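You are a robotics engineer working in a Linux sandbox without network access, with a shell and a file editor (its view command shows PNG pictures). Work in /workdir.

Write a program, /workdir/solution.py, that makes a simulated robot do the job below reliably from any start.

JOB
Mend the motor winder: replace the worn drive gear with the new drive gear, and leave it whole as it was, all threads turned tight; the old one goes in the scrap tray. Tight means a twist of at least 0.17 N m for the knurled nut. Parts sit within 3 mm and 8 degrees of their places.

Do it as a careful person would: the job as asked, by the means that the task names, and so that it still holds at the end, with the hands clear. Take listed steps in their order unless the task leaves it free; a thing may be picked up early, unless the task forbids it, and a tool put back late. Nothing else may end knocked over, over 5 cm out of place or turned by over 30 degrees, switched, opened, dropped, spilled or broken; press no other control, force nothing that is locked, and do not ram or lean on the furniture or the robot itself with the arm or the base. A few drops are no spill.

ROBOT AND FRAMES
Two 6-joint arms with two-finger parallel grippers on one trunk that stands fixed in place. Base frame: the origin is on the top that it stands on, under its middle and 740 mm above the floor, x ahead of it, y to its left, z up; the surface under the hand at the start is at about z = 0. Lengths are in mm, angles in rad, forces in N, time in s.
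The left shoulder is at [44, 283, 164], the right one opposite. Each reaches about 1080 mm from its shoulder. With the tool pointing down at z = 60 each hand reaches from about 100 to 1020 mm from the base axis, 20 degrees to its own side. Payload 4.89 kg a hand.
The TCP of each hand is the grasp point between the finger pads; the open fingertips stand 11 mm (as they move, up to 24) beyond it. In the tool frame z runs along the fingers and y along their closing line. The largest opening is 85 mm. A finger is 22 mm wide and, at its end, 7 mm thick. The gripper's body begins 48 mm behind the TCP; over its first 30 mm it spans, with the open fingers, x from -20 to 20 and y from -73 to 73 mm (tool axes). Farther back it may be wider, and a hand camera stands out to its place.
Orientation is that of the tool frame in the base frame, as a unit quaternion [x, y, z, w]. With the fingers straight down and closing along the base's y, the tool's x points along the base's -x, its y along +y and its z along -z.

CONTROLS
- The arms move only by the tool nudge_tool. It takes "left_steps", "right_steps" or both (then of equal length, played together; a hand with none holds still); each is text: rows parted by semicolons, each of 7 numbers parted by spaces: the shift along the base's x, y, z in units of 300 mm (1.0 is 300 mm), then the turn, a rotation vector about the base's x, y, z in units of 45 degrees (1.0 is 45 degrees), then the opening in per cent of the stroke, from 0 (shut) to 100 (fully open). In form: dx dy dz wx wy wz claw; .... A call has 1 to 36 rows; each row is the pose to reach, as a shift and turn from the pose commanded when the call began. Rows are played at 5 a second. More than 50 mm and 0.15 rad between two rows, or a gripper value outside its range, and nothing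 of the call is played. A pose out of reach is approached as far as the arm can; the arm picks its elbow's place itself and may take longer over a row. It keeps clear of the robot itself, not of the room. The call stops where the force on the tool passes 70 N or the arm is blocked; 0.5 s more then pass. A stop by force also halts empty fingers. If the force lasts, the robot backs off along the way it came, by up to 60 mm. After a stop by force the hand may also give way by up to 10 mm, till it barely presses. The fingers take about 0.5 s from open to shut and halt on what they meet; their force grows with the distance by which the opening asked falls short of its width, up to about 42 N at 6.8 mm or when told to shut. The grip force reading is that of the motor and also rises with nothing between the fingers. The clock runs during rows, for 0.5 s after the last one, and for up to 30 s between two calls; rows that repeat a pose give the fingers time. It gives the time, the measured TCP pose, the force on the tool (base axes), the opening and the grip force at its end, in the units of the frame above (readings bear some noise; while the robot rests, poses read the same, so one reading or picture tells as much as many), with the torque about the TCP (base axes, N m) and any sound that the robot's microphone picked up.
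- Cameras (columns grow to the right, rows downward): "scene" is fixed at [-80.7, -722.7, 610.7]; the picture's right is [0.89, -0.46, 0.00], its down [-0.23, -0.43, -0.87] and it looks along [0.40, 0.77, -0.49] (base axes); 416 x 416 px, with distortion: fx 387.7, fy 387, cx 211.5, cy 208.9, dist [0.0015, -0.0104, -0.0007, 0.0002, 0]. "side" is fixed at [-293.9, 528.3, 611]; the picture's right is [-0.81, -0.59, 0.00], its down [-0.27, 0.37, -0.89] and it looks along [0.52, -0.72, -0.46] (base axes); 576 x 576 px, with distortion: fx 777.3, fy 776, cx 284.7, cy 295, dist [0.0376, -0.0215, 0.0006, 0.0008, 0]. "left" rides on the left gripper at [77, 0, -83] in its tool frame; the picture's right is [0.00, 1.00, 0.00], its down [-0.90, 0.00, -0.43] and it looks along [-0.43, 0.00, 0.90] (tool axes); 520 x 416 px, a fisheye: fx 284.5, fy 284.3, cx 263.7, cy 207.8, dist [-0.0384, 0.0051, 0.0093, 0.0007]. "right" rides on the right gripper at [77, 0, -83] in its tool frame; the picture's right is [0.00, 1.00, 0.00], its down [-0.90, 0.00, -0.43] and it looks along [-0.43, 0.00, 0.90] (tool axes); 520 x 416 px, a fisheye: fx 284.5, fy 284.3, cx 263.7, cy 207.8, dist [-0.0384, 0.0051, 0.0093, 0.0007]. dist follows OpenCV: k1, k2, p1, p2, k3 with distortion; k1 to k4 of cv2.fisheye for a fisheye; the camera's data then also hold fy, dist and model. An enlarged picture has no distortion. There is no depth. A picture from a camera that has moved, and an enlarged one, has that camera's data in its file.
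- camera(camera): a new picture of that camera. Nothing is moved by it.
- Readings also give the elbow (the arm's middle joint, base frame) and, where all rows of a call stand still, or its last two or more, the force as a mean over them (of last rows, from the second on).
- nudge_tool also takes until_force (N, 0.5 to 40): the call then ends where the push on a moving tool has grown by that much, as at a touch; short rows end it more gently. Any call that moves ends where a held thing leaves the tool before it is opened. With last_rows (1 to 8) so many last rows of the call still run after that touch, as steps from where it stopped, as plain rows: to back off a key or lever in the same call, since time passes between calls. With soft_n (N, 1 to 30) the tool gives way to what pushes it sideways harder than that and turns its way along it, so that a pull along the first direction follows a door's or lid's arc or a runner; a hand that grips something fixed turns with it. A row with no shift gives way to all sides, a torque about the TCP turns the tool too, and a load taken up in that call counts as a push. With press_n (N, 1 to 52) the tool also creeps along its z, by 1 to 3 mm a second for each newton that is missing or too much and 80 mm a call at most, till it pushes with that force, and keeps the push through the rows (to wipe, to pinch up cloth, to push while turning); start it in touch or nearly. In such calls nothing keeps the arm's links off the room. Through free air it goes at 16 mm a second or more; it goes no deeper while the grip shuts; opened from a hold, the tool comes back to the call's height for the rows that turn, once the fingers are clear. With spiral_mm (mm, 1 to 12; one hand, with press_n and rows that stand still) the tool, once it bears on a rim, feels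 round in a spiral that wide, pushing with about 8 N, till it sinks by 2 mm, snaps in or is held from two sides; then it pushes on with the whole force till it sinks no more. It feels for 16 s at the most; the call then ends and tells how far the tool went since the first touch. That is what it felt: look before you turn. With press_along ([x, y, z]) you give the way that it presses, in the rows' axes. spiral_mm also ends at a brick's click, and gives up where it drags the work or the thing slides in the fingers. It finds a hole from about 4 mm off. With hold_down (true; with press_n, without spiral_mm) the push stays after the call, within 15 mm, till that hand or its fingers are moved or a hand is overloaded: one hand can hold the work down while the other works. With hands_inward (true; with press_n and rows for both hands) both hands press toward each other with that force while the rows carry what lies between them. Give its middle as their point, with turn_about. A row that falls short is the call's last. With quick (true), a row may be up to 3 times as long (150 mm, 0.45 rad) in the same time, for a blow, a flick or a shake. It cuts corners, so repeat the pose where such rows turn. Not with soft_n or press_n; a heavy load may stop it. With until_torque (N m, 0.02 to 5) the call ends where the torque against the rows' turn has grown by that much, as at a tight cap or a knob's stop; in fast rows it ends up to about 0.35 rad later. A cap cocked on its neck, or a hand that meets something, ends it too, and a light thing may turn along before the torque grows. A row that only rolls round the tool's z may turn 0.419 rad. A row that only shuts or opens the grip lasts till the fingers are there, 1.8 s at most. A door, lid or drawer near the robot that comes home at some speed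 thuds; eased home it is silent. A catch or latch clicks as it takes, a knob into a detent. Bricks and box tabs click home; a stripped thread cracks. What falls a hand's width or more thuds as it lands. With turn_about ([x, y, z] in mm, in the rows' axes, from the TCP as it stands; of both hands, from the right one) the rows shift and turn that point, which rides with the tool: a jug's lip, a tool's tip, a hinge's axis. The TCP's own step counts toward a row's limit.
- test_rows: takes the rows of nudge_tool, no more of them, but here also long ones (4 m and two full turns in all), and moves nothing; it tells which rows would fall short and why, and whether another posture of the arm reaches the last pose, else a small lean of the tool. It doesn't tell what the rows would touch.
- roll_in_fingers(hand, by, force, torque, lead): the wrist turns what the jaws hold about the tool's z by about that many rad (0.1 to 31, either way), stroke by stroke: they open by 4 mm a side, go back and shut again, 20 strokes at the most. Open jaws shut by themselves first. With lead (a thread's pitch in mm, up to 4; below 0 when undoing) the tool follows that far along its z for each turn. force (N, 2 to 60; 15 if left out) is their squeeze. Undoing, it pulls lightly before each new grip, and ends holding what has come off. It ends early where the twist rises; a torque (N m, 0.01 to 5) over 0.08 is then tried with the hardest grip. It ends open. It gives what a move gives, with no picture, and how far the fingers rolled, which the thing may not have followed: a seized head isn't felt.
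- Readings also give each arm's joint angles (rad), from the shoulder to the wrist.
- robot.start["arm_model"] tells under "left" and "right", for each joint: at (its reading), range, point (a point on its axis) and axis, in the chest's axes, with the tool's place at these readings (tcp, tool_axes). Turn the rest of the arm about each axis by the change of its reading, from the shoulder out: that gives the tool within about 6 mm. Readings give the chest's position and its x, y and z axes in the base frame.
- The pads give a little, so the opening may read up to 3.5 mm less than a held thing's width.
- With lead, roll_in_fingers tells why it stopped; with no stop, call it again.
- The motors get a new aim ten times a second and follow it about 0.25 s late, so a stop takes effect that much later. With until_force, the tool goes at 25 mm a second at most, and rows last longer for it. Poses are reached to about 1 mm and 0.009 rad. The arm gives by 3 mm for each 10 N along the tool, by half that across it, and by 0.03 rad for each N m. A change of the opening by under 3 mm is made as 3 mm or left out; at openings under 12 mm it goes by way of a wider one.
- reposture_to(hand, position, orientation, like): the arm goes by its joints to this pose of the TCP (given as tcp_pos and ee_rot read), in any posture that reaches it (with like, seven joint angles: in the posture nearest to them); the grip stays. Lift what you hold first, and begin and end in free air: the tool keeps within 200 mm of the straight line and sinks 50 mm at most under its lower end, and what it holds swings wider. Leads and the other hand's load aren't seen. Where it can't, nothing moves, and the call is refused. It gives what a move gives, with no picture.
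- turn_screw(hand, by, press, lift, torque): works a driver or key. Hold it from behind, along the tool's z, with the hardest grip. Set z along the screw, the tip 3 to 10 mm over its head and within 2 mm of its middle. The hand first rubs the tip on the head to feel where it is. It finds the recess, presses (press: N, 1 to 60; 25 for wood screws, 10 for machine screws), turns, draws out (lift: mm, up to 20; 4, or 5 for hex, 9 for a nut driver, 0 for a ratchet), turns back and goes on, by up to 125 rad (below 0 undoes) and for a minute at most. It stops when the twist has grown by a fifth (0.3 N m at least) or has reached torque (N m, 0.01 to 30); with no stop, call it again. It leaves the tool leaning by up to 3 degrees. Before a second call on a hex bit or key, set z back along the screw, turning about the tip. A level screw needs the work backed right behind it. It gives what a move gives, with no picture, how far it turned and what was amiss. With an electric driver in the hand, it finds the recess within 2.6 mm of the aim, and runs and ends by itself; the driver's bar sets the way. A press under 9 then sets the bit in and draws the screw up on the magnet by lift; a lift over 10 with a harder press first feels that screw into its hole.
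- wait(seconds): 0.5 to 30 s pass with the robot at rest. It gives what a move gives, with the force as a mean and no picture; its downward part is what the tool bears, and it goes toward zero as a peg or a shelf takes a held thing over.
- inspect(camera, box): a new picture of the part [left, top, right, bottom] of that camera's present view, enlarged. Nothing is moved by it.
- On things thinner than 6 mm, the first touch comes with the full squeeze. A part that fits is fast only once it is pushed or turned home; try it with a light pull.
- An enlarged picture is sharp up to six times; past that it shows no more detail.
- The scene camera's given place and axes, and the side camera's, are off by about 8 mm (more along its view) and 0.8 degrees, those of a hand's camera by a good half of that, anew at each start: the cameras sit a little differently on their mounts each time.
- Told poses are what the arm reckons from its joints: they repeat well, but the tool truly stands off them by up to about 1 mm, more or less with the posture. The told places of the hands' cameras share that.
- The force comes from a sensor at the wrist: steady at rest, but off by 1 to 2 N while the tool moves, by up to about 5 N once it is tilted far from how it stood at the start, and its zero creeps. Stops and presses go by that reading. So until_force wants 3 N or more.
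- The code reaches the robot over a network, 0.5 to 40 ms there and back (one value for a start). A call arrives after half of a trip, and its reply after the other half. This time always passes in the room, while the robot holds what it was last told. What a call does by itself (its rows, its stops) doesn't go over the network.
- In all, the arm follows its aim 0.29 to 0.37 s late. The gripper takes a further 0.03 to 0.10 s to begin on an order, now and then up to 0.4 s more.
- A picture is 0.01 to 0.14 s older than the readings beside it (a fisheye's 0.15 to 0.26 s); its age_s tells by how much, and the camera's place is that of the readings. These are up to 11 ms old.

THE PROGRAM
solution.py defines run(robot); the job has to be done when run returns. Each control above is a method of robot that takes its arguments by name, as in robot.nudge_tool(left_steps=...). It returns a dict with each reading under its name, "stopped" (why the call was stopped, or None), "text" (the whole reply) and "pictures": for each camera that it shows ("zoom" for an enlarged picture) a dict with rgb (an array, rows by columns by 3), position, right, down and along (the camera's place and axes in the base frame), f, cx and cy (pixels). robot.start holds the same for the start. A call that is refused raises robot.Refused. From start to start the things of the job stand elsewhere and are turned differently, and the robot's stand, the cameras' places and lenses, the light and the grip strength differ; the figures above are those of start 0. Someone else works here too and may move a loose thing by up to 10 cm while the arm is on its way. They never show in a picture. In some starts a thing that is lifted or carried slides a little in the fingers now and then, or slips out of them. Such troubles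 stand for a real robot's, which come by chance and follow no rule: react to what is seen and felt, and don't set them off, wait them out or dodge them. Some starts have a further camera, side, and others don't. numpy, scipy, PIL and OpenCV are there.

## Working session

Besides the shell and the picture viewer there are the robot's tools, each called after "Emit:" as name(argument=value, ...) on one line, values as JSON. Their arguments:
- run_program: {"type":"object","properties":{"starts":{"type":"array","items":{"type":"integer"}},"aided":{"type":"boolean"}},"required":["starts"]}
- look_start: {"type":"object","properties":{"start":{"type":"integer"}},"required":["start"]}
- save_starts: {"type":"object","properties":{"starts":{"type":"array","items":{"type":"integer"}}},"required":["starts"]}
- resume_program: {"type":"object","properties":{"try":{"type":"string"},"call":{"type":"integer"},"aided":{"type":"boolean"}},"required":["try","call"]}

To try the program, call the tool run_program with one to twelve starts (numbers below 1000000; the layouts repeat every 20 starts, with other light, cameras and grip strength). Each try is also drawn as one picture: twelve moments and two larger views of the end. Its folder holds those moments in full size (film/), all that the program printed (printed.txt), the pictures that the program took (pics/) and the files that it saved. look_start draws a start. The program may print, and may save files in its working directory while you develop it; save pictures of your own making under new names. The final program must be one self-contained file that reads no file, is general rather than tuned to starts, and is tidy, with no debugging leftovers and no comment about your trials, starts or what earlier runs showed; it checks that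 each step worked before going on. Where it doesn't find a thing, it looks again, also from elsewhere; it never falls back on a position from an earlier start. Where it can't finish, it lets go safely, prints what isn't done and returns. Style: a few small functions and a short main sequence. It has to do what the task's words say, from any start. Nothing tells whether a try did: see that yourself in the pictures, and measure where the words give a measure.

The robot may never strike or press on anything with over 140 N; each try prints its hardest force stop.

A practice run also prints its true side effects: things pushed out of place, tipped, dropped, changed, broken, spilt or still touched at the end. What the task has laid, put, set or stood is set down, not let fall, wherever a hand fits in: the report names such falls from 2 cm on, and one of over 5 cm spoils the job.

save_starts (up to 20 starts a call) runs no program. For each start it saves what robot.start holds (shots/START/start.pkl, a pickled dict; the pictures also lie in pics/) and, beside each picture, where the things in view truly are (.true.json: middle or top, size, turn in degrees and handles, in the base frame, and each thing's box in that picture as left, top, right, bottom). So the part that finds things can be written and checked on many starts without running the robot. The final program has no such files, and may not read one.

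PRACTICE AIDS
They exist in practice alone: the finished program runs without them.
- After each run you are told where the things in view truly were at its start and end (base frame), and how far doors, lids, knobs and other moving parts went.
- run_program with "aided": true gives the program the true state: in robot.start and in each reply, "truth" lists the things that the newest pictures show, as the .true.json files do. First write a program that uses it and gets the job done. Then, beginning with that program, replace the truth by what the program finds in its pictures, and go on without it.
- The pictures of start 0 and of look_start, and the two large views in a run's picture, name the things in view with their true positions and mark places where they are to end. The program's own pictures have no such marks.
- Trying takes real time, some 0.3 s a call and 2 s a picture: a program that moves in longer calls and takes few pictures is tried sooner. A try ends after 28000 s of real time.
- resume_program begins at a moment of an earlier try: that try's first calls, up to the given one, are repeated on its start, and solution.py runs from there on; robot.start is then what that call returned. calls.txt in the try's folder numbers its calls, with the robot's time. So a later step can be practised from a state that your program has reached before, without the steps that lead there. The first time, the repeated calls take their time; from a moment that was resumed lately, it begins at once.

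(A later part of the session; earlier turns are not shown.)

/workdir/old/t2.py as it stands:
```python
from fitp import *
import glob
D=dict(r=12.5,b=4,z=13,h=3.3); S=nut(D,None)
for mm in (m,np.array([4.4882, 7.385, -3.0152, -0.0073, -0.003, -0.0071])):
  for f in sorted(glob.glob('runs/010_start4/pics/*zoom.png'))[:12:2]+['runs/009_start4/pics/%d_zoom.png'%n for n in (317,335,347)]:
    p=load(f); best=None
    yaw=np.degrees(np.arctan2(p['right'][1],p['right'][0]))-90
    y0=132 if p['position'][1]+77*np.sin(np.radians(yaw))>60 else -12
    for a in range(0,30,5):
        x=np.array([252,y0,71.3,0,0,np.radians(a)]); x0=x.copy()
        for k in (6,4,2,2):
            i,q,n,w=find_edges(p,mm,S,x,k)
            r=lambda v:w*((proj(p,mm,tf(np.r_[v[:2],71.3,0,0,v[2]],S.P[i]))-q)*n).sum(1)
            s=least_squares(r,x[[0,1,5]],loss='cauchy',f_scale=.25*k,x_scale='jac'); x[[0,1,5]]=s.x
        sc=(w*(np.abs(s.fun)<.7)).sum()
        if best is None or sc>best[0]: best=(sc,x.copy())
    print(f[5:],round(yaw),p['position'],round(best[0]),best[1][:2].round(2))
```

View /workdir/m1.png

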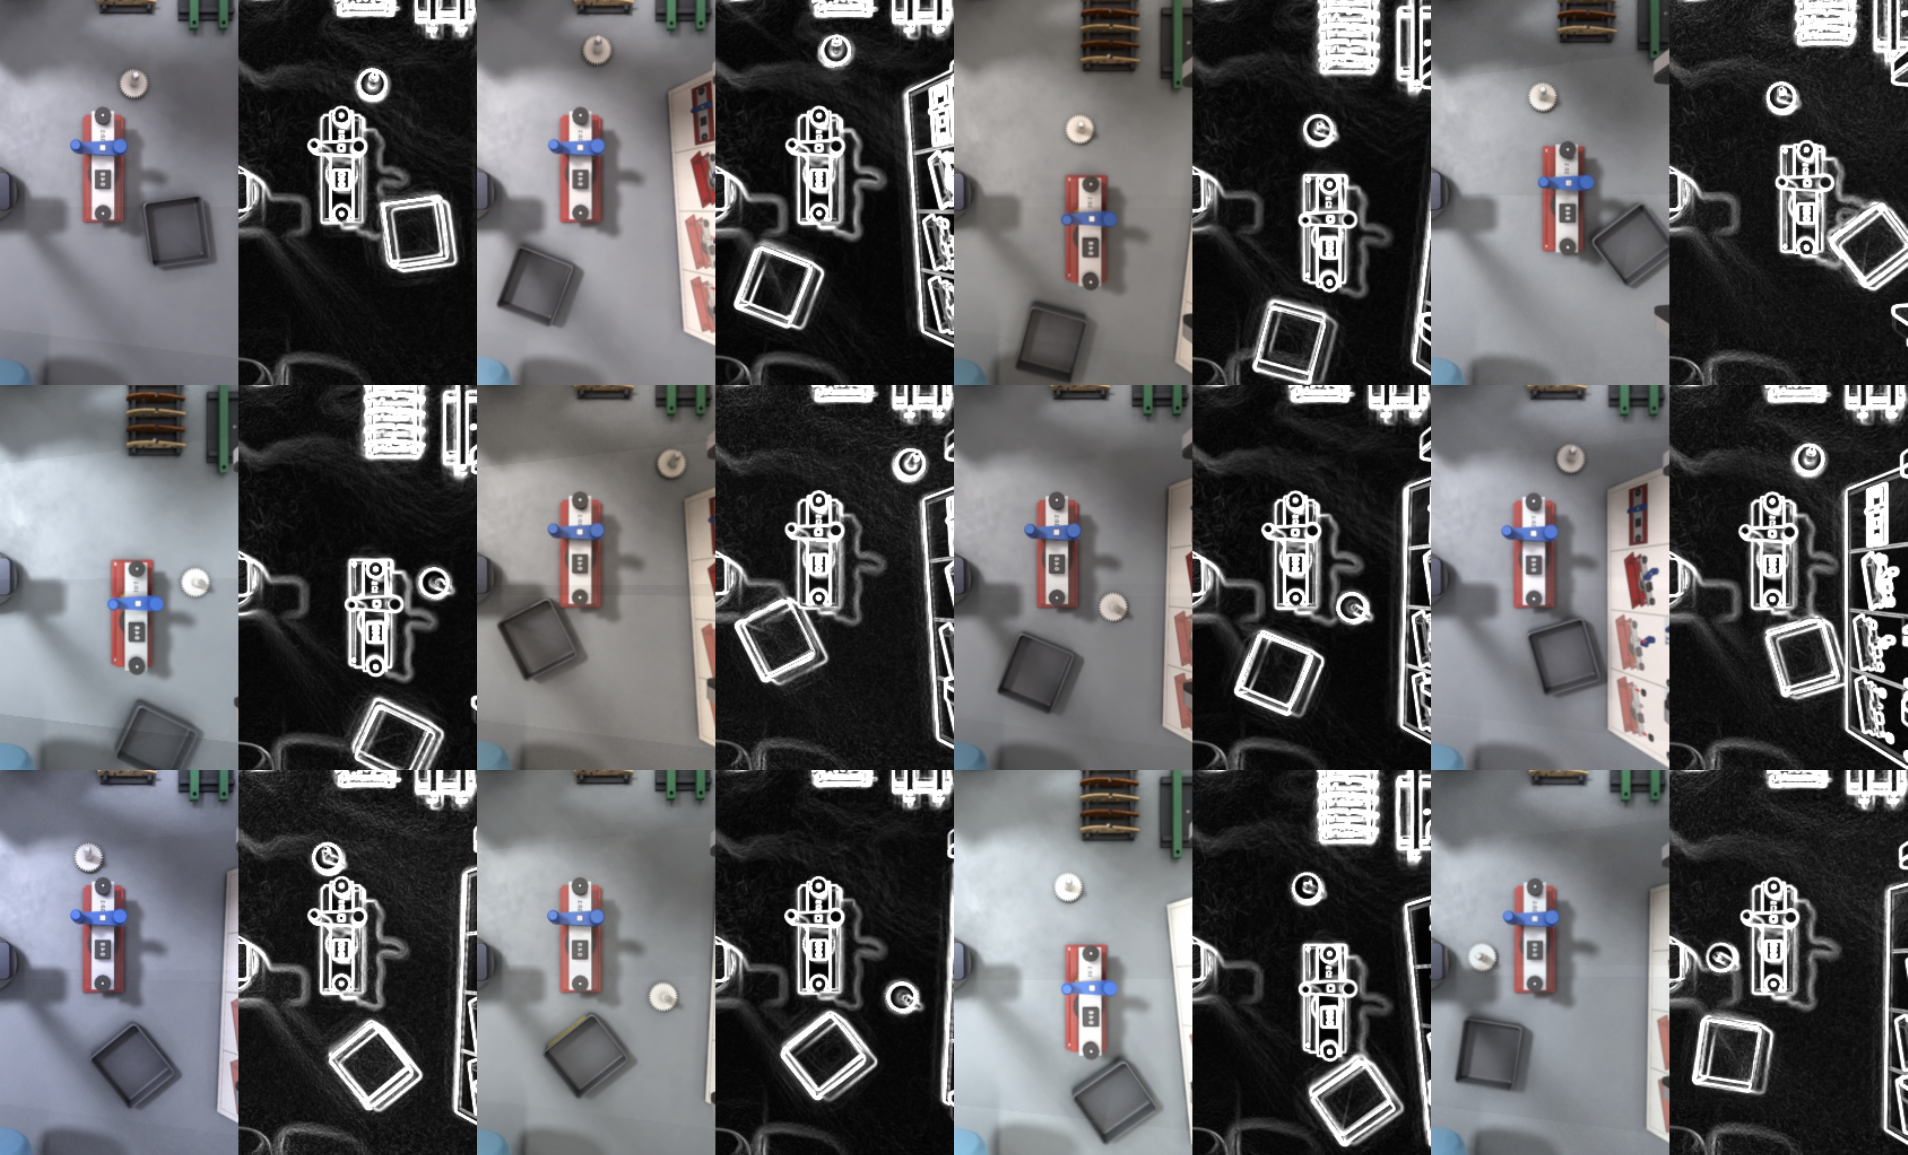

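```bash
cd /workdir && ls && cat a_vision.py
```

```text
M.pkl
a_vision.py
col.py
dv.py
m1.png
m_scene.png
mont.py
old
pics
runs
shots
solution.py
start0
t1.py
t2.py
tab.py
"""Swap the motor winder's worn drive gear for the new one, with the right hand and its camera.

Lengths are in mm, angles in degrees unless named otherwise, and poses are 4 x 4 matrices.
A part's frame stands at its foot, on its axis; the winder's stands on the table under its middle.
"""
import itertools
from dataclasses import dataclass

import cv2
import numpy as np
from numpy.linalg import inv, norm
from scipy.optimize import least_squares
from scipy.spatial.transform import Rotation


# ---------------------------------------------------------------- poses

def motion(v):
    """The pose with the shift v[:3] and the rotation vector v[3:] (rad)."""
    T = np.eye(4)
    T[:3, :3] = cv2.Rodrigues(np.array(v[3:], float))[0]
    T[:3, 3] = v[:3]
    return T


def pose(x=0.0, y=0.0, z=0.0, yaw=0.0):
    return motion([x, y, z, 0, 0, np.radians(yaw)])


def leaning(angle):
    return motion([0, 0, 0, 0, np.radians(angle), 0])


def rotvec(T):
    return Rotation.from_matrix(T[:3, :3]).as_rotvec()


def heading(T):
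    """The yaw of T's y axis, counted within the wrist's range."""
    return (np.degrees(np.arctan2(-T[0, 1], T[1, 1])) + 135) % 360 - 135


def apply(T, points):
    return np.asarray(points) @ T[:3, :3].T + T[:3, 3]


def grid(step, x, y, z=0):
    """Shifts of up to x, y and z either way."""
    axes = [np.arange(-(half // step), half // step + 1) * step for half in (x, y, z)]
    return np.stack(np.meshgrid(*axes), -1).reshape(-1, 3)


DOWN = np.diag([-1.0, 1.0, -1.0, 1.0])


# ---------------------------------------------------------------- shapes

@dataclass
class Shape:
    """Points and tangents along a thing's edges, and convex solids (rows of planes) that hide them."""
    points: np.ndarray
    tangents: np.ndarray
    solids: list

    def __add__(self, other):
        return Shape(np.r_[self.points, other.points], np.r_[self.tangents, other.tangents],
                     self.solids + other.solids)

    def __getitem__(self, chosen):
        return Shape(self.points[chosen], self.tangents[chosen], self.solids)

    def at(self, T):
        back = inv(T)
        return Shape(apply(T, self.points), self.tangents @ T[:3, :3].T, [s @ back for s in self.solids])


def box(hx, hy, x=0.0, y=0.0):
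    return np.array([[hx, hy], [-hx, hy], [-hx, -hy], [hx, -hy]]) + [x, y]


def ring(r, x=0.0, y=0.0, corners=24):
    angles = np.arange(corners) * 2 * np.pi / corners
    return np.c_[x + r * np.cos(angles), y + r * np.sin(angles)]


def edge(outline, z, step=2.0):
    """A level, closed edge."""
    points, tangents = [], []
    for a, b in zip(outline, np.roll(outline, -1, 0)):
        count = max(1, int(norm(b - a) / step))
        points += [[*(a + (b - a) * (i + 0.5) / count), z] for i in range(count)]
        tangents += [[*((b - a) / norm(b - a)), 0]] * count
    return Shape(np.array(points), np.array(tangents), [])


def solid(outline, low, high):
    """An upright convex prism whose edges are not looked for."""
    sides = np.roll(outline, -1, 0) - outline
    out = np.c_[sides[:, 1], -sides[:, 0]] / norm(sides, axis=1)[:, None]
    planes = np.r_[np.c_[out, 0 * out[:, 0], -(out * outline).sum(1)], [[0, 0, 1, -high], [0, 0, -1, low]]]
    return Shape(np.zeros((0, 3)), np.zeros((0, 3)), [planes])


def prism(outline, low, high, step=2.0):
    return solid(outline, low, high) + edge(outline, low, step) + edge(outline, high, step)


def teeth():
    radii = np.array([22.2, 23.9, 25.36, 25.36, 23.9, 22.2])
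    angles = np.arange(32)[:, None] * np.pi / 16 + np.array([-1.26, -1.0, -0.52, 0.52, 1.0, 1.26]) / radii
    return np.c_[(radii * np.cos(angles)).ravel(), (radii * np.sin(angles)).ravel()]


def finger(side, opening):
    gap = opening / 2
    return (solid(box(11.5, 4.3, 0, side * (gap + 3.7)), -16, 24)
            + solid(box(14, 12, 0, side * (gap + 13)), -50, 4)
            + solid(box(20, 32, 0, side * (gap + 32)), -60, -18))


CRANK_ARM = np.array([[23.9, 11.05], [-36.1, 7.57], [-36.1, -7.57], [23.9, -11.05]])
CRANK = (prism(CRANK_ARM, 0, 9, 1.5) + edge(box(4.6, 4.6), 9, 1)
         + solid(ring(10.7, 23.9), 0, 19.7) + solid(ring(9.1, 23.9), 0, 22.2) + edge(ring(9.1, 23.9), 22.2)
         + solid(ring(8.4, -36.1), 0, 28.8) + solid(ring(6.05, -36.1), 0, 32) + edge(ring(6.05, -36.1), 32))
NUT = prism(ring(12.5, corners=12), 4, 13, 1.2) + edge(ring(3.4, corners=16), 13)
COVER = (prism(box(17, 82), 0, 4.7) + prism(box(11.6, 11.6, 0, 20), 4.7, 18.5) + edge(ring(7.5, 0, -22), 4.7)
         + edge(ring(3.6, 0, 72, 16), 4.7) + edge(ring(3.6, 0, -72, 16), 4.7))
GEAR = (solid(ring(22), 0, 8) + edge(teeth(), 8) + solid(ring(7), 0, 33) + edge(ring(6.4), 33.2)
        + prism(box(4.3, 4.3), 33.2, 42.9, 0.8))
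TRAY = edge(box(54.7, 49.7), 29, 3) + edge(box(52.5, 47.5), 29, 3)
BODY = (prism(box(36, 92), 0, 4) + prism(box(29, 84), 41, 45) + solid(box(22, 74), 0, 41)
        + solid(ring(25, 0, 10), 46, 55))
for sx, sy in itertools.product((-1, 1), repeat=2):
    BODY += edge(ring(3.2, 28 * sx, 84 * sy, 12), 4.7)
WINDER = (BODY + GEAR[:0].at(pose(0, -22, 55)) + COVER.at(pose(0, 0, 66)) + NUT.at(pose(0, -72, 71))
          + NUT.at(pose(0, 72, 71)) + CRANK.at(pose(0, -22, 88)))


# ---------------------------------------------------------------- seeing

@dataclass
class Mounting:
    """The camera's pose on the tool, and the small tilt between the tool's told and true axes."""
    camera: np.ndarray
    tilt: np.ndarray

    def tool(self, told):
        T = self.tilt @ told
        T[:3, 3] = told[:3, 3]
        return T


class View:
    """An enlarged picture of the hand camera, with the tool's pose and the fingers as they stood."""

    def __init__(self, picture, told, opening, mounting):
        self.image = cv2.GaussianBlur(picture["rgb"].astype(np.float32), (0, 0), 0.8)
        self.f, self.centre = picture["f"], np.array([picture["cx"], picture["cy"]])
        self.told, self.mounting = told, mounting
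        self.fingers = (finger(1, opening) + finger(-1, opening)).at(told)
        self.grain = np.median(norm(np.gradient(self.image, axis=1), axis=2))
        self.fields = {}

    @property
    def tool(self):
        return self.mounting.tool(self.told)

    @property
    def eye(self):
        return self.tool @ self.mounting.camera

    def project(self, points):
        p = apply(inv(self.eye), points)
        return self.f * p[..., :2] / p[..., 2:] + self.centre

    def sample(self, points):
        """The colours at a sheet of points; not a number outside the picture."""
        uv = self.project(points).astype(np.float32)
        return cv2.remap(self.image, uv, None, cv2.INTER_LINEAR, borderValue=(np.nan,) * 3)

    def scale(self, point):
        """Pixels to a millimetre at that point."""
        return self.f / apply(inv(self.eye), point)[2]

    def normals(self, shape):
        d = self.project(shape.points + 0.1 * shape.tangents) - self.project(shape.points)
        return np.c_[d[:, 1], -d[:, 0]] / norm(d, axis=1)[:, None]

    def open_to(self, points, solids):
        """Which of the points no solid hides."""
        free, rays = np.ones(len(points), bool), self.eye[:3, 3] - points
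        for planes in solids:
            rate = rays @ planes[:, :3].T + 1e-9
            t = -(points @ planes[:, :3].T + planes[:, 3] + 0.25) / rate
            free &= np.where(rate < 0, t, 0).max(1, initial=0) >= np.where(rate > 0, t, 1).min(1, initial=1)
        return free

    def shows(self, shape):
        inside = (abs(self.project(shape.points) - 260) < 254).all(1)
        return inside & self.open_to(shape.points, shape.solids + self.fingers.solids)

    def field(self, blur):
        """Edge direction at each pixel as a double angle, about 1 long near a clear edge."""
        blur = round(max(blur, 1.0) * 2) / 2
        if blur not in self.fields:
            smooth = cv2.GaussianBlur(np.log(self.image + 25), (0, 0), blur / 2)
            gy, gx = np.gradient(smooth * blur, axis=(0, 1))
            tensor = np.dstack([(gx * gx - gy * gy).sum(2), 2 * (gx * gy).sum(2), (gx * gx + gy * gy).sum(2)])
            tensor = cv2.GaussianBlur(tensor, (0, 0), blur / 2)
            self.fields[blur] = tensor[..., :2] / (tensor[..., 2:] + 0.005)
        return self.fields[blur]

    def match(self, shape, shifts, blur, most=120):
        """How well the shape's edges lie on the picture's after each of the shifts (blur in mm)."""
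        shape = shape[self.open_to(shape.points, shape.solids)]
        shape = shape[::len(shape.points) // most + 1]
        n = self.normals(shape)
        uv = self.project(shape.points + shifts[:, None]).astype(np.float32)
        found = cv2.remap(self.field(blur * self.scale(shape.points.mean(0))), uv, None, cv2.INTER_LINEAR)
        return found.reshape(len(shifts), -1) @ np.c_[n[:, 0] ** 2 - n[:, 1] ** 2, 2 * n.prod(1)].ravel() / len(n)

    def edges(self, shape, reach):
        """Indices of the points in sight, the edge pixels within reach of them, normals and weights."""
        seen = np.flatnonzero(self.shows(shape))
        if not len(seen):
            return seen, np.zeros((0, 2)), np.zeros((0, 2)), np.zeros(0)
        uv, n = self.project(shape.points[seen]), self.normals(shape[seen])
        steps = np.arange(-reach - 2, reach + 3)
        across = (uv[:, None] + steps[:, None] * n[:, None]).astype(np.float32)
        profile = cv2.remap(self.image, across, None, cv2.INTER_LINEAR, borderMode=cv2.BORDER_REPLICATE)
        slope = norm(profile[:, 2:] - profile[:, :-2], axis=2) / 2
        before, peak, after = slope[:, :-2], slope[:, 1:-1], slope[:, 2:]
        merit = np.sqrt(peak) * (peak >= before) * (peak >= after) * np.exp(-(steps[2:-2] / (reach + 0.7)) ** 2)
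        best = np.arange(len(seen)), merit.argmax(1)
        bend = np.minimum(before + after - 2 * peak, -1e-6)[best]
        offset = steps[2:-2][best[1]] + np.clip((before - after)[best] / (2 * bend), -0.5, 0.5)
        weight = np.clip((peak[best] - 2 * self.grain) / (3 + 3 * self.grain), 0, 1) * (merit[best] > 0)
        return seen, uv + offset[:, None] * n, n, weight

    def misses(self, points, edges):
        seen, found, n, weight = edges
        return weight * ((self.project(points[seen]) - found) * n).sum(1)

    def agreement(self, shape):
        """The share of the shape's edges that the picture shows where they should be."""
        seen, found, n, weight = self.edges(shape, 2)
        off = ((self.project(shape.points[seen]) - found) * n).sum(1)
        return (np.minimum(2 * weight, 1) * np.exp(-(off / 1.2) ** 2)).sum() / max(len(seen), 40)


def robust(misses, reach):
    """Residuals under which stray edges count for little."""
    return np.sign(misses) * np.sqrt(np.log1p((misses * 4 / reach) ** 2))


def refine(view, shape, start, slack, reaches=(4, 3, 2, 2)):
    """Fit a shape's pose to the picture; slack tells how far it may move along and about its axes."""
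    v = np.zeros(6)
    for reach in reaches:
        edges = view.edges(shape.at(start @ motion(v * slack)), reach)
        v = least_squares(lambda v: np.r_[robust(view.misses(apply(start @ motion(v * slack), shape.points), edges),
                                                 reach), 1.5 * v], v, max_nfev=8).x
    return start @ motion(v * slack)


def best_fit(view, shape, poses, shifts, blur, most=120):
    scores = np.array([view.match(shape.at(T), shifts, blur, most) for T in poses])
    i, j = np.unravel_index(scores.argmax(), scores.shape)
    return pose(*shifts[j]) @ poses[i]


STANDING = np.array([3, 3, 0.02, 1e-4, 1e-4, 0.1])
FREE = np.array([3, 3, 3, 0.03, 0.03, 0.1])


def search(view, shape, outline, symmetry, near, span):
    """The likeliest upright poses of a thing within span (x, y) of near, each with its agreement."""
    size = norm(shape.points[:, :2], axis=1).max()
    turn = np.degrees(3.5 / size) if outline is shape else symmetry
    poses = [pose(*near, yaw) for yaw in np.arange(0, symmetry, turn)]
    shifts = grid(3.5, *span)
    scores = np.array([view.match(outline.at(T), shifts, 3.5, 80) for T in poses])
    found = []
    for _ in range(3):
        i, j = np.unravel_index(scores.argmax(), scores.shape)
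        scores[:, norm(shifts - shifts[j], axis=1) < 12] = -1
        half = min(turn, symmetry / 2)
        turns = [pose(*shifts[j]) @ poses[i] @ pose(yaw=a) for a in np.arange(-half, half, 40 / size)]
        T = refine(view, shape, best_fit(view, shape, turns, grid(0.7, 5, 5), 0.6, 400), STANDING)
        found.append((view.agreement(shape.at(T)), T))
    return found


def squared(view, gear):
    """The gear's pose turned by whole teeth till its axes lie along the square on its top."""
    sheet = grid(0.125, 6, 6).reshape(97, 97, 3)
    gy, gx = np.gradient(np.nan_to_num(view.sample(apply(gear, sheet + [0, 0, 42.7]))), axis=(0, 1))
    slope = (gx + 1j * gy)[abs(norm(sheet, axis=2) - 4.6) < 1.2]
    turn = np.degrees(np.angle((slope ** 4 / (abs(slope) ** 2.5 + 1e-6)).sum())) / 4
    print(round(turn,1),end=' ')
    return gear @ pose(yaw=round(turn / 11.25) * 11.25)


def calibrate(views, rough):
    """Set the views' mounting so that they agree on the winder, and return the winder's pose."""
    mounting, told = views[0].mounting, views[0].mounting.camera
    edges = []
    for view in views:
        turns = [rough @ pose(yaw=a) for a in np.arange(-4.5, 5, 1.5)]
        apparent = best_fit(view, WINDER, turns, grid(2, 26, 26), 2, 200)
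        apparent = best_fit(view, WINDER, [apparent], grid(2, 16, 16, 24), 1.5, 200)
        edges.append(view.edges(WINDER.at(refine(view, WINDER, apparent, 3 * FREE, (8, 6, 4, 3, 2))), 2))

    def assume(v):
        mounting.camera = told @ motion([*8 * v[:3], *0.02 * v[3:6]])
        mounting.tilt = motion([0, 0, 0, *0.005 * v[6:8], 0])
        return rough @ pose(*20 * v[8:10], 0, 10 * v[10])

    def misses(v):
        points = apply(assume(v), WINDER.points)
        return np.concatenate([view.misses(points, e) for view, e in zip(views, edges)])

    v = least_squares(lambda v: np.r_[misses(v), v], np.zeros(11), loss="soft_l1").x
    for reach in (4, 3, 2, 2):
        winder = WINDER.at(assume(v))
        edges = [view.edges(winder, reach) for view in views]
        v = least_squares(lambda v: np.r_[robust(misses(v), reach), v], v, max_nfev=10).x
    return assume(v)
```

```bash
cd /workdir && cat col.py && cat dv.py && ls old runs
```

```text
import numpy as np, cv2, pickle
from scipy.spatial.transform import Rotation
inv=np.linalg.inv
def motion(v):
    T=np.eye(4); T[:3,:3]=cv2.Rodrigues(np.array(v[3:],float))[0]; T[:3,3]=v[:3]; return T
def pose(x=0,y=0,z=0,yaw=0): return motion([x,y,z,0,0,np.radians(yaw)])
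DOWN=np.diag([-1.,1,-1,1])
def tool(x,y,z,yaw=0,lean=0): return pose(x,y,z,yaw)@motion([0,0,0,0,np.radians(lean),0])@DOWN
def heading(T): return (np.degrees(np.arctan2(-T[0,1],T[1,1]))+135)%360-135
def rotvec(T): return Rotation.from_matrix(T[:3,:3]).as_rotvec()
def read(s,side='right'):
    T=np.eye(4); T[:3,:3]=Rotation.from_quat(s[side+'_ee_rot']).as_matrix(); T[:3,3]=s[side+'_tcp_pos']; return T
def path(a,b,claw,n=None,hold=0):
    ya,yb=heading(a),heading(b); la,lb=(rotvec(pose(yaw=-y)@T@DOWN) for y,T in((ya,a),(yb,b))); d=b[:3,3]-a[:3,3]
    n=n or int(max(np.linalg.norm(d)/45,np.hypot(np.radians(yb-ya),np.linalg.norm(lb-la))/.14))+1
    return [[*(d*f/300),*(rotvec(pose(yaw=ya+f*(yb-ya))@motion([0,0,0,*(la+f*(lb-la))])@DOWN@inv(a))*4/np.pi),claw] for f in [(i+1)/n for i in range(n)]+[1]*hold]
def text(rows): return ';'.join(' '.join('%.5f'%v for v in r) for r in rows)
LOG=[]
class H:
    def __init__(s,r): s.r=r; s.s=r.start
    def go(s,T,claw=100,hold=0):
        s.s=s.r.nudge_tool(right_steps=text(path(read(s.s),T,claw,hold=hold)))
        return np.linalg.norm(read(s.s)[:3,3]-T[:3,3])<3
    def look(s,tag,P,rad):
        T=read(s.s); p0=s.r.start['pictures']['right']; C=np.eye(4); C[:3,:3]=np.array([p0['right'],p0['down'],p0['along']]).T; C[:3,3]=p0['position']
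        C=T@inv(read(s.r.start))@C; c=(inv(C)@[*P,1])[:3]; th=np.arctan2(np.hypot(c[0],c[1]),c[2]); uv=p0['f']*th*c[:2]/np.hypot(c[0],c[1])+[p0['cx'],p0['cy']]
        h=min(p0['f']*np.arctan(rad/np.linalg.norm(c)),200); uv=np.clip(uv,h,np.array([520,416])-h)
        box=[int(v) for v in(*(uv-h),*(uv+h))]
        o=s.r.inspect(camera='right',box=box); p=dict(o['pictures']['zoom']); p.update(tag=tag,truth=o.get('truth'),tcp=T,opening=s.s['right_opening'],box=box,P=P,rad=rad); LOG.append(p)
        pickle.dump(dict(start={k:v for k,v in s.r.start.items() if k!='pictures'},cam0={k:v for k,v in p0.items() if k!='rgb'},pics=LOG),open('log.pkl','wb'))
        return {t['name']:t for t in o['truth'] if 'centre' in t or 'top' in t}
def run(robot):
    h=H(robot); T={}
    h.s=robot.nudge_tool(right_steps=text(path(read(h.s),tool(265,10,400,0,12),100,9,2)),left_steps=text(path(read(h.s,'left'),tool(480,290,480),100,9,2)))
    for y in(-170,20,200): T.update(h.look('survey',[220,y,0],210))
    x,y,_=T['winder cover']['centre']
    for yaw,dy,z in((180,45,190),(180,-45,160),(90,0,170),(0,-45,190),(0,45,160)):
        h.go(tool(x,y+dy,z,yaw),hold=2); h.look('cal',[x,y,60],115)
    h.go(tool(x,y,160,90),40)
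    if 'new drive gear' in T:
        g=T['new drive gear']['centre']; h.go(tool(g[0],g[1],160,90),40,2); h.look('gear160',[g[0],g[1],10],70)
        h.go(tool(g[0],g[1],100,90),40,2); h.look('gear100',[g[0],g[1],15],45); h.go(tool(g[0],g[1],160,90),40)
    if 'scrap tray' in T:
        g=T['scrap tray'].get('centre') or T['scrap tray']['top']; h.go(tool(g[0],g[1],160,90),40,2); h.look('tray',[g[0],g[1],15],110)
import pickle, glob, time, sys, json
from a_vision import *
np.set_printoptions(precision=2,suppress=True,linewidth=200)
def read(s,side='right'):
    T=np.eye(4); T[:3,:3]=Rotation.from_quat(s[side+'_ee_rot']).as_matrix(); T[:3,3]=s[side+'_tcp_pos']; return T
def campose(p):
    C=np.eye(4); C[:3,:3]=Rotation.from_matrix(np.array([p['right'],p['down'],p['along']]).T).as_matrix(); C[:3,3]=p['position']; return C
def load(run):
    d=pickle.load(open(f'runs/{run}/log.pkl','rb')); m0=inv(read(d['start']))@campose(d['cam0']); V=[]; truth={}; mo=Mounting(m0,np.eye(4))
    for p in d['pics']:
        T=campose(p)@inv(m0); T[:3,3]=p['tcp'][:3,3]
        v=View(p,T,p['opening'],mo); v.tag=p['tag']; v.p=p; V.append(v)
        truth.update({t['name']:t for t in p['truth'] if 'centre' in t or 'top' in t})
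    return V,truth
def overlay(v,shape,S=2,crop=False,size=520):
    im=cv2.resize(v.p['rgb'],None,fx=S,fy=S,interpolation=cv2.INTER_CUBIC)
    seen,q,n,w=v.edges(shape,2); uv=v.project(shape.points[seen]); r=np.abs(((uv-q)*n).sum(1))
    for u,rr,ww in zip(uv,r,w): cv2.circle(im,tuple(np.round((u+.5)*S-.5).astype(int).tolist()),1,(0,255,0) if rr<.8 and ww>.2 else (255,0,255),-1)
    if crop and len(uv):
        c=(uv.min(0)+uv.max(0))/2*S; h=np.ptp(uv,axis=0).max()/2*S+20; im=cv2.getRectSubPix(im,(int(2*h),int(2*h)),tuple(c.tolist()))
    return cv2.resize(im,(size,size),interpolation=cv2.INTER_AREA if im.shape[0]>size else cv2.INTER_CUBIC)
def mont(ims,cols,out='m1.png'):
    ims=list(ims)
    while len(ims)%cols: ims.append(0*ims[0])
    cv2.imwrite(out,np.vstack([np.hstack(ims[i:i+cols]) for i in range(0,len(ims),cols)])[...,::-1])
def xy(T): return np.array([*T[:3,3],heading(T)])

def loadcal(s):
    V,tr=load(f'011_start{s}'); c,t,W=pickle.load(open('M.pkl','rb'))[s]; V[0].mounting.camera=c; V[0].mounting.tilt=t; return V,tr,W
GO=edge(ring(24,corners=48),8)
old:
ba0.py
dev.py
ex1.py
ex2.py
ex3.py
fitp.py
fitw.py
geo.py
lib0.py
m4.npy
o1.py
t1.py
t2.py
t3.py

runs:
002_start4
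003_start4
004_start4
005_start4
006_start1
006_start11
006_start12
006_start13
006_start17
006_start18
006_start5
006_start7
007_start4
008_start4
009_start4
010_start4
011_start100
011_start101
011_start102
011_start103
011_start104
011_start105
011_start106
011_start107
011_start108
011_start109
011_start110
011_start111
```

```bash
cd /workdir && cat t2.py; echo ------; cat t1.py; echo -----; cat old/ex3.py; ls runs/009_start4 runs/009_start4/pics | head -60; cat shots/4/*.true.json 2>/dev/null | head -c 3000; ls shots
```

```text
from dv import *
ims=[]
for s in range(100,112):
    V,tr,W=loadcal(s); out=[]
    for v in V[8:10]:
        g=tr['new drive gear']
        T=refine(v,GEAR,best_fit(v,GEAR,[pose(*g['centre'][:2],0,g['yaw'])],grid(.3,2,2),.5),STANDING)
        squared(v,T); print('(%.2f)'%v.agreement(GEAR.at(T)),end=' ')
    print()
    sheet=(grid(2,210,340)+[230,0,0]).reshape(341,211,3)
    tiles=[]
    for v in V[:3]:
        im=np.log(v.image+25); g=norm(np.dstack(np.gradient(cv2.GaussianBlur(im,(0,0),.7),axis=(0,1))),axis=2)*v.scale([220,v.p['P'][1],0])
        uv=v.project(sheet).astype(np.float32)
        tiles.append(np.dstack([cv2.remap(cv2.dilate(g,np.ones((2,2))),uv,None,cv2.INTER_LINEAR,borderValue=np.nan),v.sample(sheet)]))
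    A=np.nanmedian(tiles,axis=0); A=np.nan_to_num(A)
    im=np.hstack([A[...,1:],np.repeat(np.clip(A[...,:1]/.12*255,0,255),3,2)]).astype(np.uint8); ims.append(cv2.resize(im,None,fx=1.13,fy=1.13))
mont(ims,4)
------
from dv import *
M={}; ims=[]
for s in range(100,112):
    V,tr=load(f'011_start{s}'); t=time.time(); g=tr['winder cover']['centre']; mo=V[0].mounting; m0=mo.camera
    W=calibrate(V[3:8],pose(g[0]+6,g[1]-5,0,1)); d=inv(m0)@mo.camera; M[s]=(mo.camera,mo.tilt,W)
    print(s,'cal',d[:3,3],rotvec(d)*1000,'tilt',rotvec(mo.tilt)*1000,'W',W[:2,3]-g[:2],round(heading(W),2),np.array([v.agreement(WINDER.at(W)) for v in V[3:8]]),round(time.time()-t,1))
    for v in V[8:]:
        name,sh,ol,sym=('scrap tray',TRAY,TRAY,180) if v.tag=='tray' else ('new drive gear',GEAR,GO,90)
        g=tr[name].get('centre') or tr[name]['top']
        q,T=max(search(v,sh,ol,sym,[g[0]+3,g[1]-2,0],(15,15)),key=lambda f:f[0])
        print('     ',v.tag,T[:2,3]-g[:2],round((heading(T)-tr[name]['yaw']+45)%90-45,1),round(q,2))
        if s in(100,102,105,111): ims.append(overlay(v,sh.at(T),crop=True,size=480))
    if s in(100,102,105,111): ims.append(overlay(V[6],WINDER.at(W),crop=True,size=480))
pickle.dump(M,open('M.pkl','wb')); mont(ims,4)
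-----
def rel(robot,d=(0,0,0),yaw=0,g=0,hold=0,step=23,**kw):
    n=max(1,int(np.ceil(abs(yaw)/step)))
    rows=[[*(np.array(d)*f/300),0,0,yaw*f/45,g] for f in [(i+1)/n for i in range(n)]+[1]*hold]
    return robot.nudge_tool(right_steps=fmt(rows),**kw)
def run(robot):
    a=Arm(robot,'right'); l=Arm(robot,'left')
    l.go([l.p[0],l.p[1],430]); l.go([480,290,480]); show('left',l.o,'left'); print(l.o['left_joint angles'])
    a.go([290,10,400]); 
    # reach with this park
    for (x,y,z) in [(125,157,46),(124,154,46),(167,181,46),(154,146,46),(143,125,46),(115,149,42),(290,279,46),(192,254,46),(224,267,46),(118,-240,42),(79,-72,42),(110,-11,42)]:
        out=[]
        for yaw in (-90,-45,0,45,90,135,180):
            ok=[]
            for lean in (0,12,-12,24,-24):
                rows=[]
                for p,yw,pt in (([290,10,200],yaw/2,0),([x,y,160],yaw,lean),([x,y,z],yaw,lean)):
                    rows.append([*((np.array(p)-a.p)/300),*((ori(yw,pt)*a.R.inv()).as_rotvec()/(np.pi/4)),40])
                t=robot.test_rows(right_steps=fmt(rows))['text']
                if 'every row' in t: ok.append(lean); break
            out.append((yaw,ok))
        print((x,y),out)
    X,Y=251.3,131.9
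    a.go([X,Y,150],45,g=42)
    for z in (130,120,112,106,102,97):
        o=a.o; d=np.array([X,Y,z])-o['right_tcp_pos']; a.o=rel(robot,d,g=42); show('step',a.o)
    for i in range(4): show('zero',robot.wait(seconds=0.5))
    show('close',rel(robot,g=0,hold=1))
    for i in range(12): show('undo',rel(robot,yaw=3))
    show('undo',rel(robot,yaw=84))
    o=rel(robot,yaw=-200,until_torque=0.1); show('fast',o); print(o['stopped']); truth(snap(robot,'a',[160,160,360,360]),('nut',))
    show('undo',rel(robot,yaw=90))
    o=rel(robot,yaw=-200,until_torque=0.15,step=8); show('slow',o); truth(snap(robot,'a',[160,160,360,360]),('nut',))
    for i in range(30):
        o=rel(robot,yaw=-3); show('do',o)
        if i%3==0: truth(snap(robot,'a',[160,160,360,360]),('nut',))
        if 'crack' in o['text']: break
    rel(robot,g=42,hold=1); rel(robot,(0,0,45),g=42)
runs/009_start4:
calls.txt
film
film.png
log.txt
pics
printed.txt
solution.py

runs/009_start4/pics:
243_zoom.json
243_zoom.png
253_zoom.json
253_zoom.png
256_zoom.json
256_zoom.png
261_zoom.json
261_zoom.png
268_zoom.json
268_zoom.png
271_zoom.json
271_zoom.png
273_zoom.json
273_zoom.png
279_zoom.json
279_zoom.png
284_zoom.json
284_zoom.png
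290_zoom.json
290_zoom.png
295_zoom.json
295_zoom.png
300_zoom.json
300_zoom.png
306_zoom.json
306_zoom.png
311_zoom.json
311_zoom.png
317_zoom.json
317_zoom.png
328_zoom.json
328_zoom.png
335_zoom.json
335_zoom.png
338_zoom.json
338_zoom.png
341_zoom.json
341_zoom.png
344_zoom.json
344_zoom.png
347_zoom.json
347_zoom.png
356_zoom.json
356_zoom.png
359_zoom.json
359_zoom.png
362_zoom.json
362_zoom.png
0
1
10
11
12
13
14
15
16
17
18
19
2
3
4
5
6
7
8
9
```

View /workdir/start0/pics/000_scene.png

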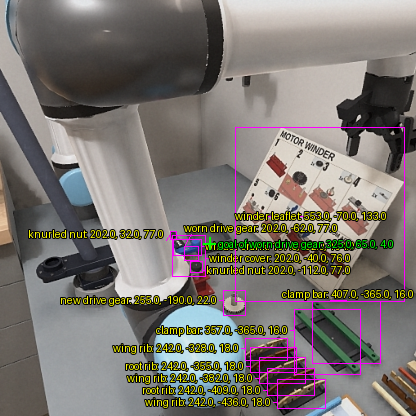

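```bash
cd /workdir && cat mont.py; python mont.py m1.png 4 480 runs/009_start4/pics/{253,256,268,271,273,356,359}_zoom.png runs/008_start4/pics/238_zoom.png; cat runs/009_start4/pics/253_zoom.json; ls shots/4 shots/4/pics; cat runs/009_start4/solution.py | tail -80
```

```text
import sys,cv2,numpy as np,glob,os
# mont.py out cols size [rot] files...
out=sys.argv[1]; cols=int(sys.argv[2]); S=int(sys.argv[3]); fs=sys.argv[4:]
rot=False
if fs[0]=='rot': rot=True; fs=fs[1:]
ims=[]
for f in fs:
    im=cv2.imread(f)
    if rot: im=im[::-1,::-1]
    k=S/max(im.shape[:2]); im=cv2.resize(im,None,fx=k,fy=k,interpolation=cv2.INTER_CUBIC if k>1 else cv2.INTER_AREA)
    c=np.zeros((S,S,3),np.uint8); c[:im.shape[0],:im.shape[1]]=im[:S,:S]
    p=f.split('/')
    cv2.putText(c,(p[1][:14]+' ' if len(p)>2 else '')+os.path.basename(f)[:-4],(4,16),0,0.5,(0,200,0),1); ims.append(c)
while len(ims)%cols: ims.append(np.zeros((S,S,3),np.uint8))
cv2.imwrite(out,np.vstack([np.hstack(ims[i:i+cols]) for i in range(0,len(ims),cols)]))
{"position": [250.1, 1.7, 216.5], "right": [-1.0, 0.0056, -0.001], "down": [0.0047, 0.9026, 0.4303], "along": [0.0033, 0.4303, -0.9026], "f": 384.0, "cx": 267.9, "cy": 254.9, "age_s": 0.22}shots/4:
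pics
start.pkl

shots/4/pics:
000_left.json
000_left.png
000_left.true.json
000_right.json
000_right.png
000_right.true.json
000_scene.json
000_scene.png
000_scene.true.json
000_side.json
000_side.png
000_side.true.json
        y=(s.R*DOWN.inv()).as_euler('xyz',degrees=True)[2]; j=o[s.side+'_joint angles']
        est=np.degrees(j[0]-j[6])*(1 if s.side=='right' else -1)
        s.yaw=y+360*round((est-y)/360); s.pitch=0
    def rows(s,p,yaw,pitch,g,step=45,astep=8,hold=0,n=None):
        d=np.array(p,float)-s.p
        n=n or max(1,int(np.ceil(max(np.linalg.norm(d)/step,np.hypot(yaw-s.yaw,pitch-s.pitch)/astep))))
        out=[]
        for f in [(i+1)/n for i in range(n)]+[1]*hold:
            w=(ori(s.yaw+f*(yaw-s.yaw),s.pitch+f*(pitch-s.pitch))*s.R.inv()).as_rotvec()
            out.append([*(d*f/300),*(w/(np.pi/4)),g])
        return out
    def go(s,p=None,yaw=None,g=None,pitch=0,step=45,astep=8,hold=0,**kw):
        p=s.p if p is None else np.array(p,float); yaw=s.yaw if yaw is None else yaw; g=s.g if g is None else g
        o=s.r.nudge_tool(**{s.side+'_steps':fmt(s.rows(p,yaw,pitch,g,step,astep,hold))},**kw)
        s.p,s.R,s.yaw,s.pitch,s.g=p,ori(yaw,pitch),yaw,pitch,g; s.o=o
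        err=np.linalg.norm(o[s.side+'_tcp_pos']-p); ae=np.degrees((Rot.from_quat(o[s.side+'_ee_rot'])*s.R.inv()).magnitude())
        if o['stopped']:
            if 'until_force' not in kw and 'until_torque' not in kw: print('STOPPED',o['stopped'])
            s.sync(o)
        elif err>4 or ae>4:
            print('SHORT',p,yaw,round(err,1),round(ae,1)); s.sync(o)
        return o
def show(tag,o,side='right'):
    R=Rot.from_quat(o[side+'_ee_rot']); e=(R*DOWN.inv()).as_euler('xyz',degrees=True)
    print(tag,'t',o['time'],'p',o[side+'_tcp_pos'],'e',np.round(e,2).tolist(),'F',o[side+'_force'],'T',o[side+'_torque'],'op',o[side+'_opening'],'ff',o[side+'_finger_force'],'stop',(o['stopped'] or '')[28:70])
    extra=[l for l in o['text'].split('\n') if not l.startswith(('left','right_','chest','time','head','right joints','stopped','stops so'))]
    if extra: print('    ',extra)
def truth(o,names=('gear','nut','crank','cover','tray'),pr=True):
    T={}
    for t in o.get('truth',[]):
        if 'centre' in t: T.setdefault(t['name'],[]).append(t)
        if pr and any(n in t['name'] for n in names) and 'centre' in t: print('   T',t['name'],t.get('centre'),t.get('yaw'),t.get('tilt'),t.get('foot_top_z'))
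    return T
LOG=[]
def snap(robot,tag,box=None,cam='right'):
    o=robot.camera(camera=cam) if box is None else robot.inspect(camera=cam,box=box)
    p=dict(list(o['pictures'].values())[0]); p['tag']=tag; p['truth']=o.get('truth'); LOG.append(p); return o
def dump(): pickle.dump(LOG,open('log.pkl','wb'))
import builtins
_f=open('log.txt','w')
def print(*a): builtins.print(*a,file=_f,flush=True)
def turn_rows(d,g,step=23): 
    n=int(np.ceil(abs(d)/step)); return [[0,0,0,0,0,d*(i+1)/n/45,g] for i in range(n)]
def turn_rows(d,g,step=23,dz=0): 
    n=int(np.ceil(abs(d)/step)); return [[0,0,dz*(i+1)/n/300,0,0,d*(i+1)/n/45,g] for i in range(n)]
Z=[160,160,360,360]; W=[125,60,395,330]
def insert(a,z0,z1,f=5):
    a.go([a.p[0],a.p[1],z0],hold=1); o=a.go([a.p[0],a.p[1],z1],until_force=f,step=3); show('insert',o)
def run(robot):
    a=Arm(robot,'right'); X,Y=251.3,59.9
    a.go(g=40,hold=2); a.go([252,38,150])
    a.go([149.2,62,150],90,g=50); a.go([149.2,62,31]); show('grip',a.go(g=0,hold=2)); a.go([149.2,62,150])
    a.go([X,Y+20,150]); a.go([X,Y+20,135],hold=2); truth(snap(robot,'coverheld',[110,60,410,360]),('cover',))
    insert(a,133,92); truth(snap(robot,'coverin',[110,60,410,360]),('cover',))
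    a.go(g=50,hold=2); a.go([X,Y+20,150])
    for (nx,ny,nyaw),sy in (((249.3,-111,46+15),-72),((339.5,-89.7,0),72)):
        a.go([nx,ny,150],nyaw,g=42); a.go([nx,ny,70],hold=2); truth(snap(robot,'nut',Z),('nut',)); a.go([nx,ny,26]); show('grip',a.go(g=0,hold=2)); a.go([nx,ny,150])
        a.go([X,Y+sy,150],195); a.go([X,Y+sy,120],hold=2); truth(snap(robot,'nutheld',Z),('nut',))
        insert(a,114,95,4); truth(snap(robot,'nutin',Z),('nut',))
        if sy<0:
            z=a.p[2]
            for i in range(12):
                o=a.go(yaw=-105,astep=23,until_torque=0.1); show('turn',o)
                truth(snap(robot,'turn',Z),('nut',))
                if o['stopped']: break
                z-=0.83
                a.go(g=42,hold=1); a.go(yaw=195,astep=23); a.go([X,Y+sy,z],g=0,hold=2)
            for i in range(6):
                show('fine',a.go(yaw=a.yaw-3,hold=3))
                if abs(a.o['right_torque'][2])>0.28: break
        else:
            for i in range(3):
                o=robot.roll_in_fingers(hand='right',by=31,force=15,torque=0.25,lead=1); show('roll',o); print(o['text'][-400:]); a.sync(o)
                truth(snap(robot,'roll',Z),('nut',))
                if o['right_tcp_pos'][2]<98 and i>0: break
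        a.go(g=42,hold=2); a.go([X,Y+sy,150])
    a.go([369.2,139.8,150],0,g=50); a.go([369.2,139.8,24]); show('grip',a.go(g=0,hold=2)); a.go([369.2,139.8,160])
    a.go([X,Y-22,160]); a.go([X,Y-22,135],hold=2); truth(snap(robot,'crankheld',[110,60,410,360]),('crank',))
    insert(a,128,105); truth(snap(robot,'crankin',[110,60,410,360]),('crank',))
    a.go(g=50,hold=2); a.go([X,Y,170],hold=2); truth(snap(robot,'end',W))
```

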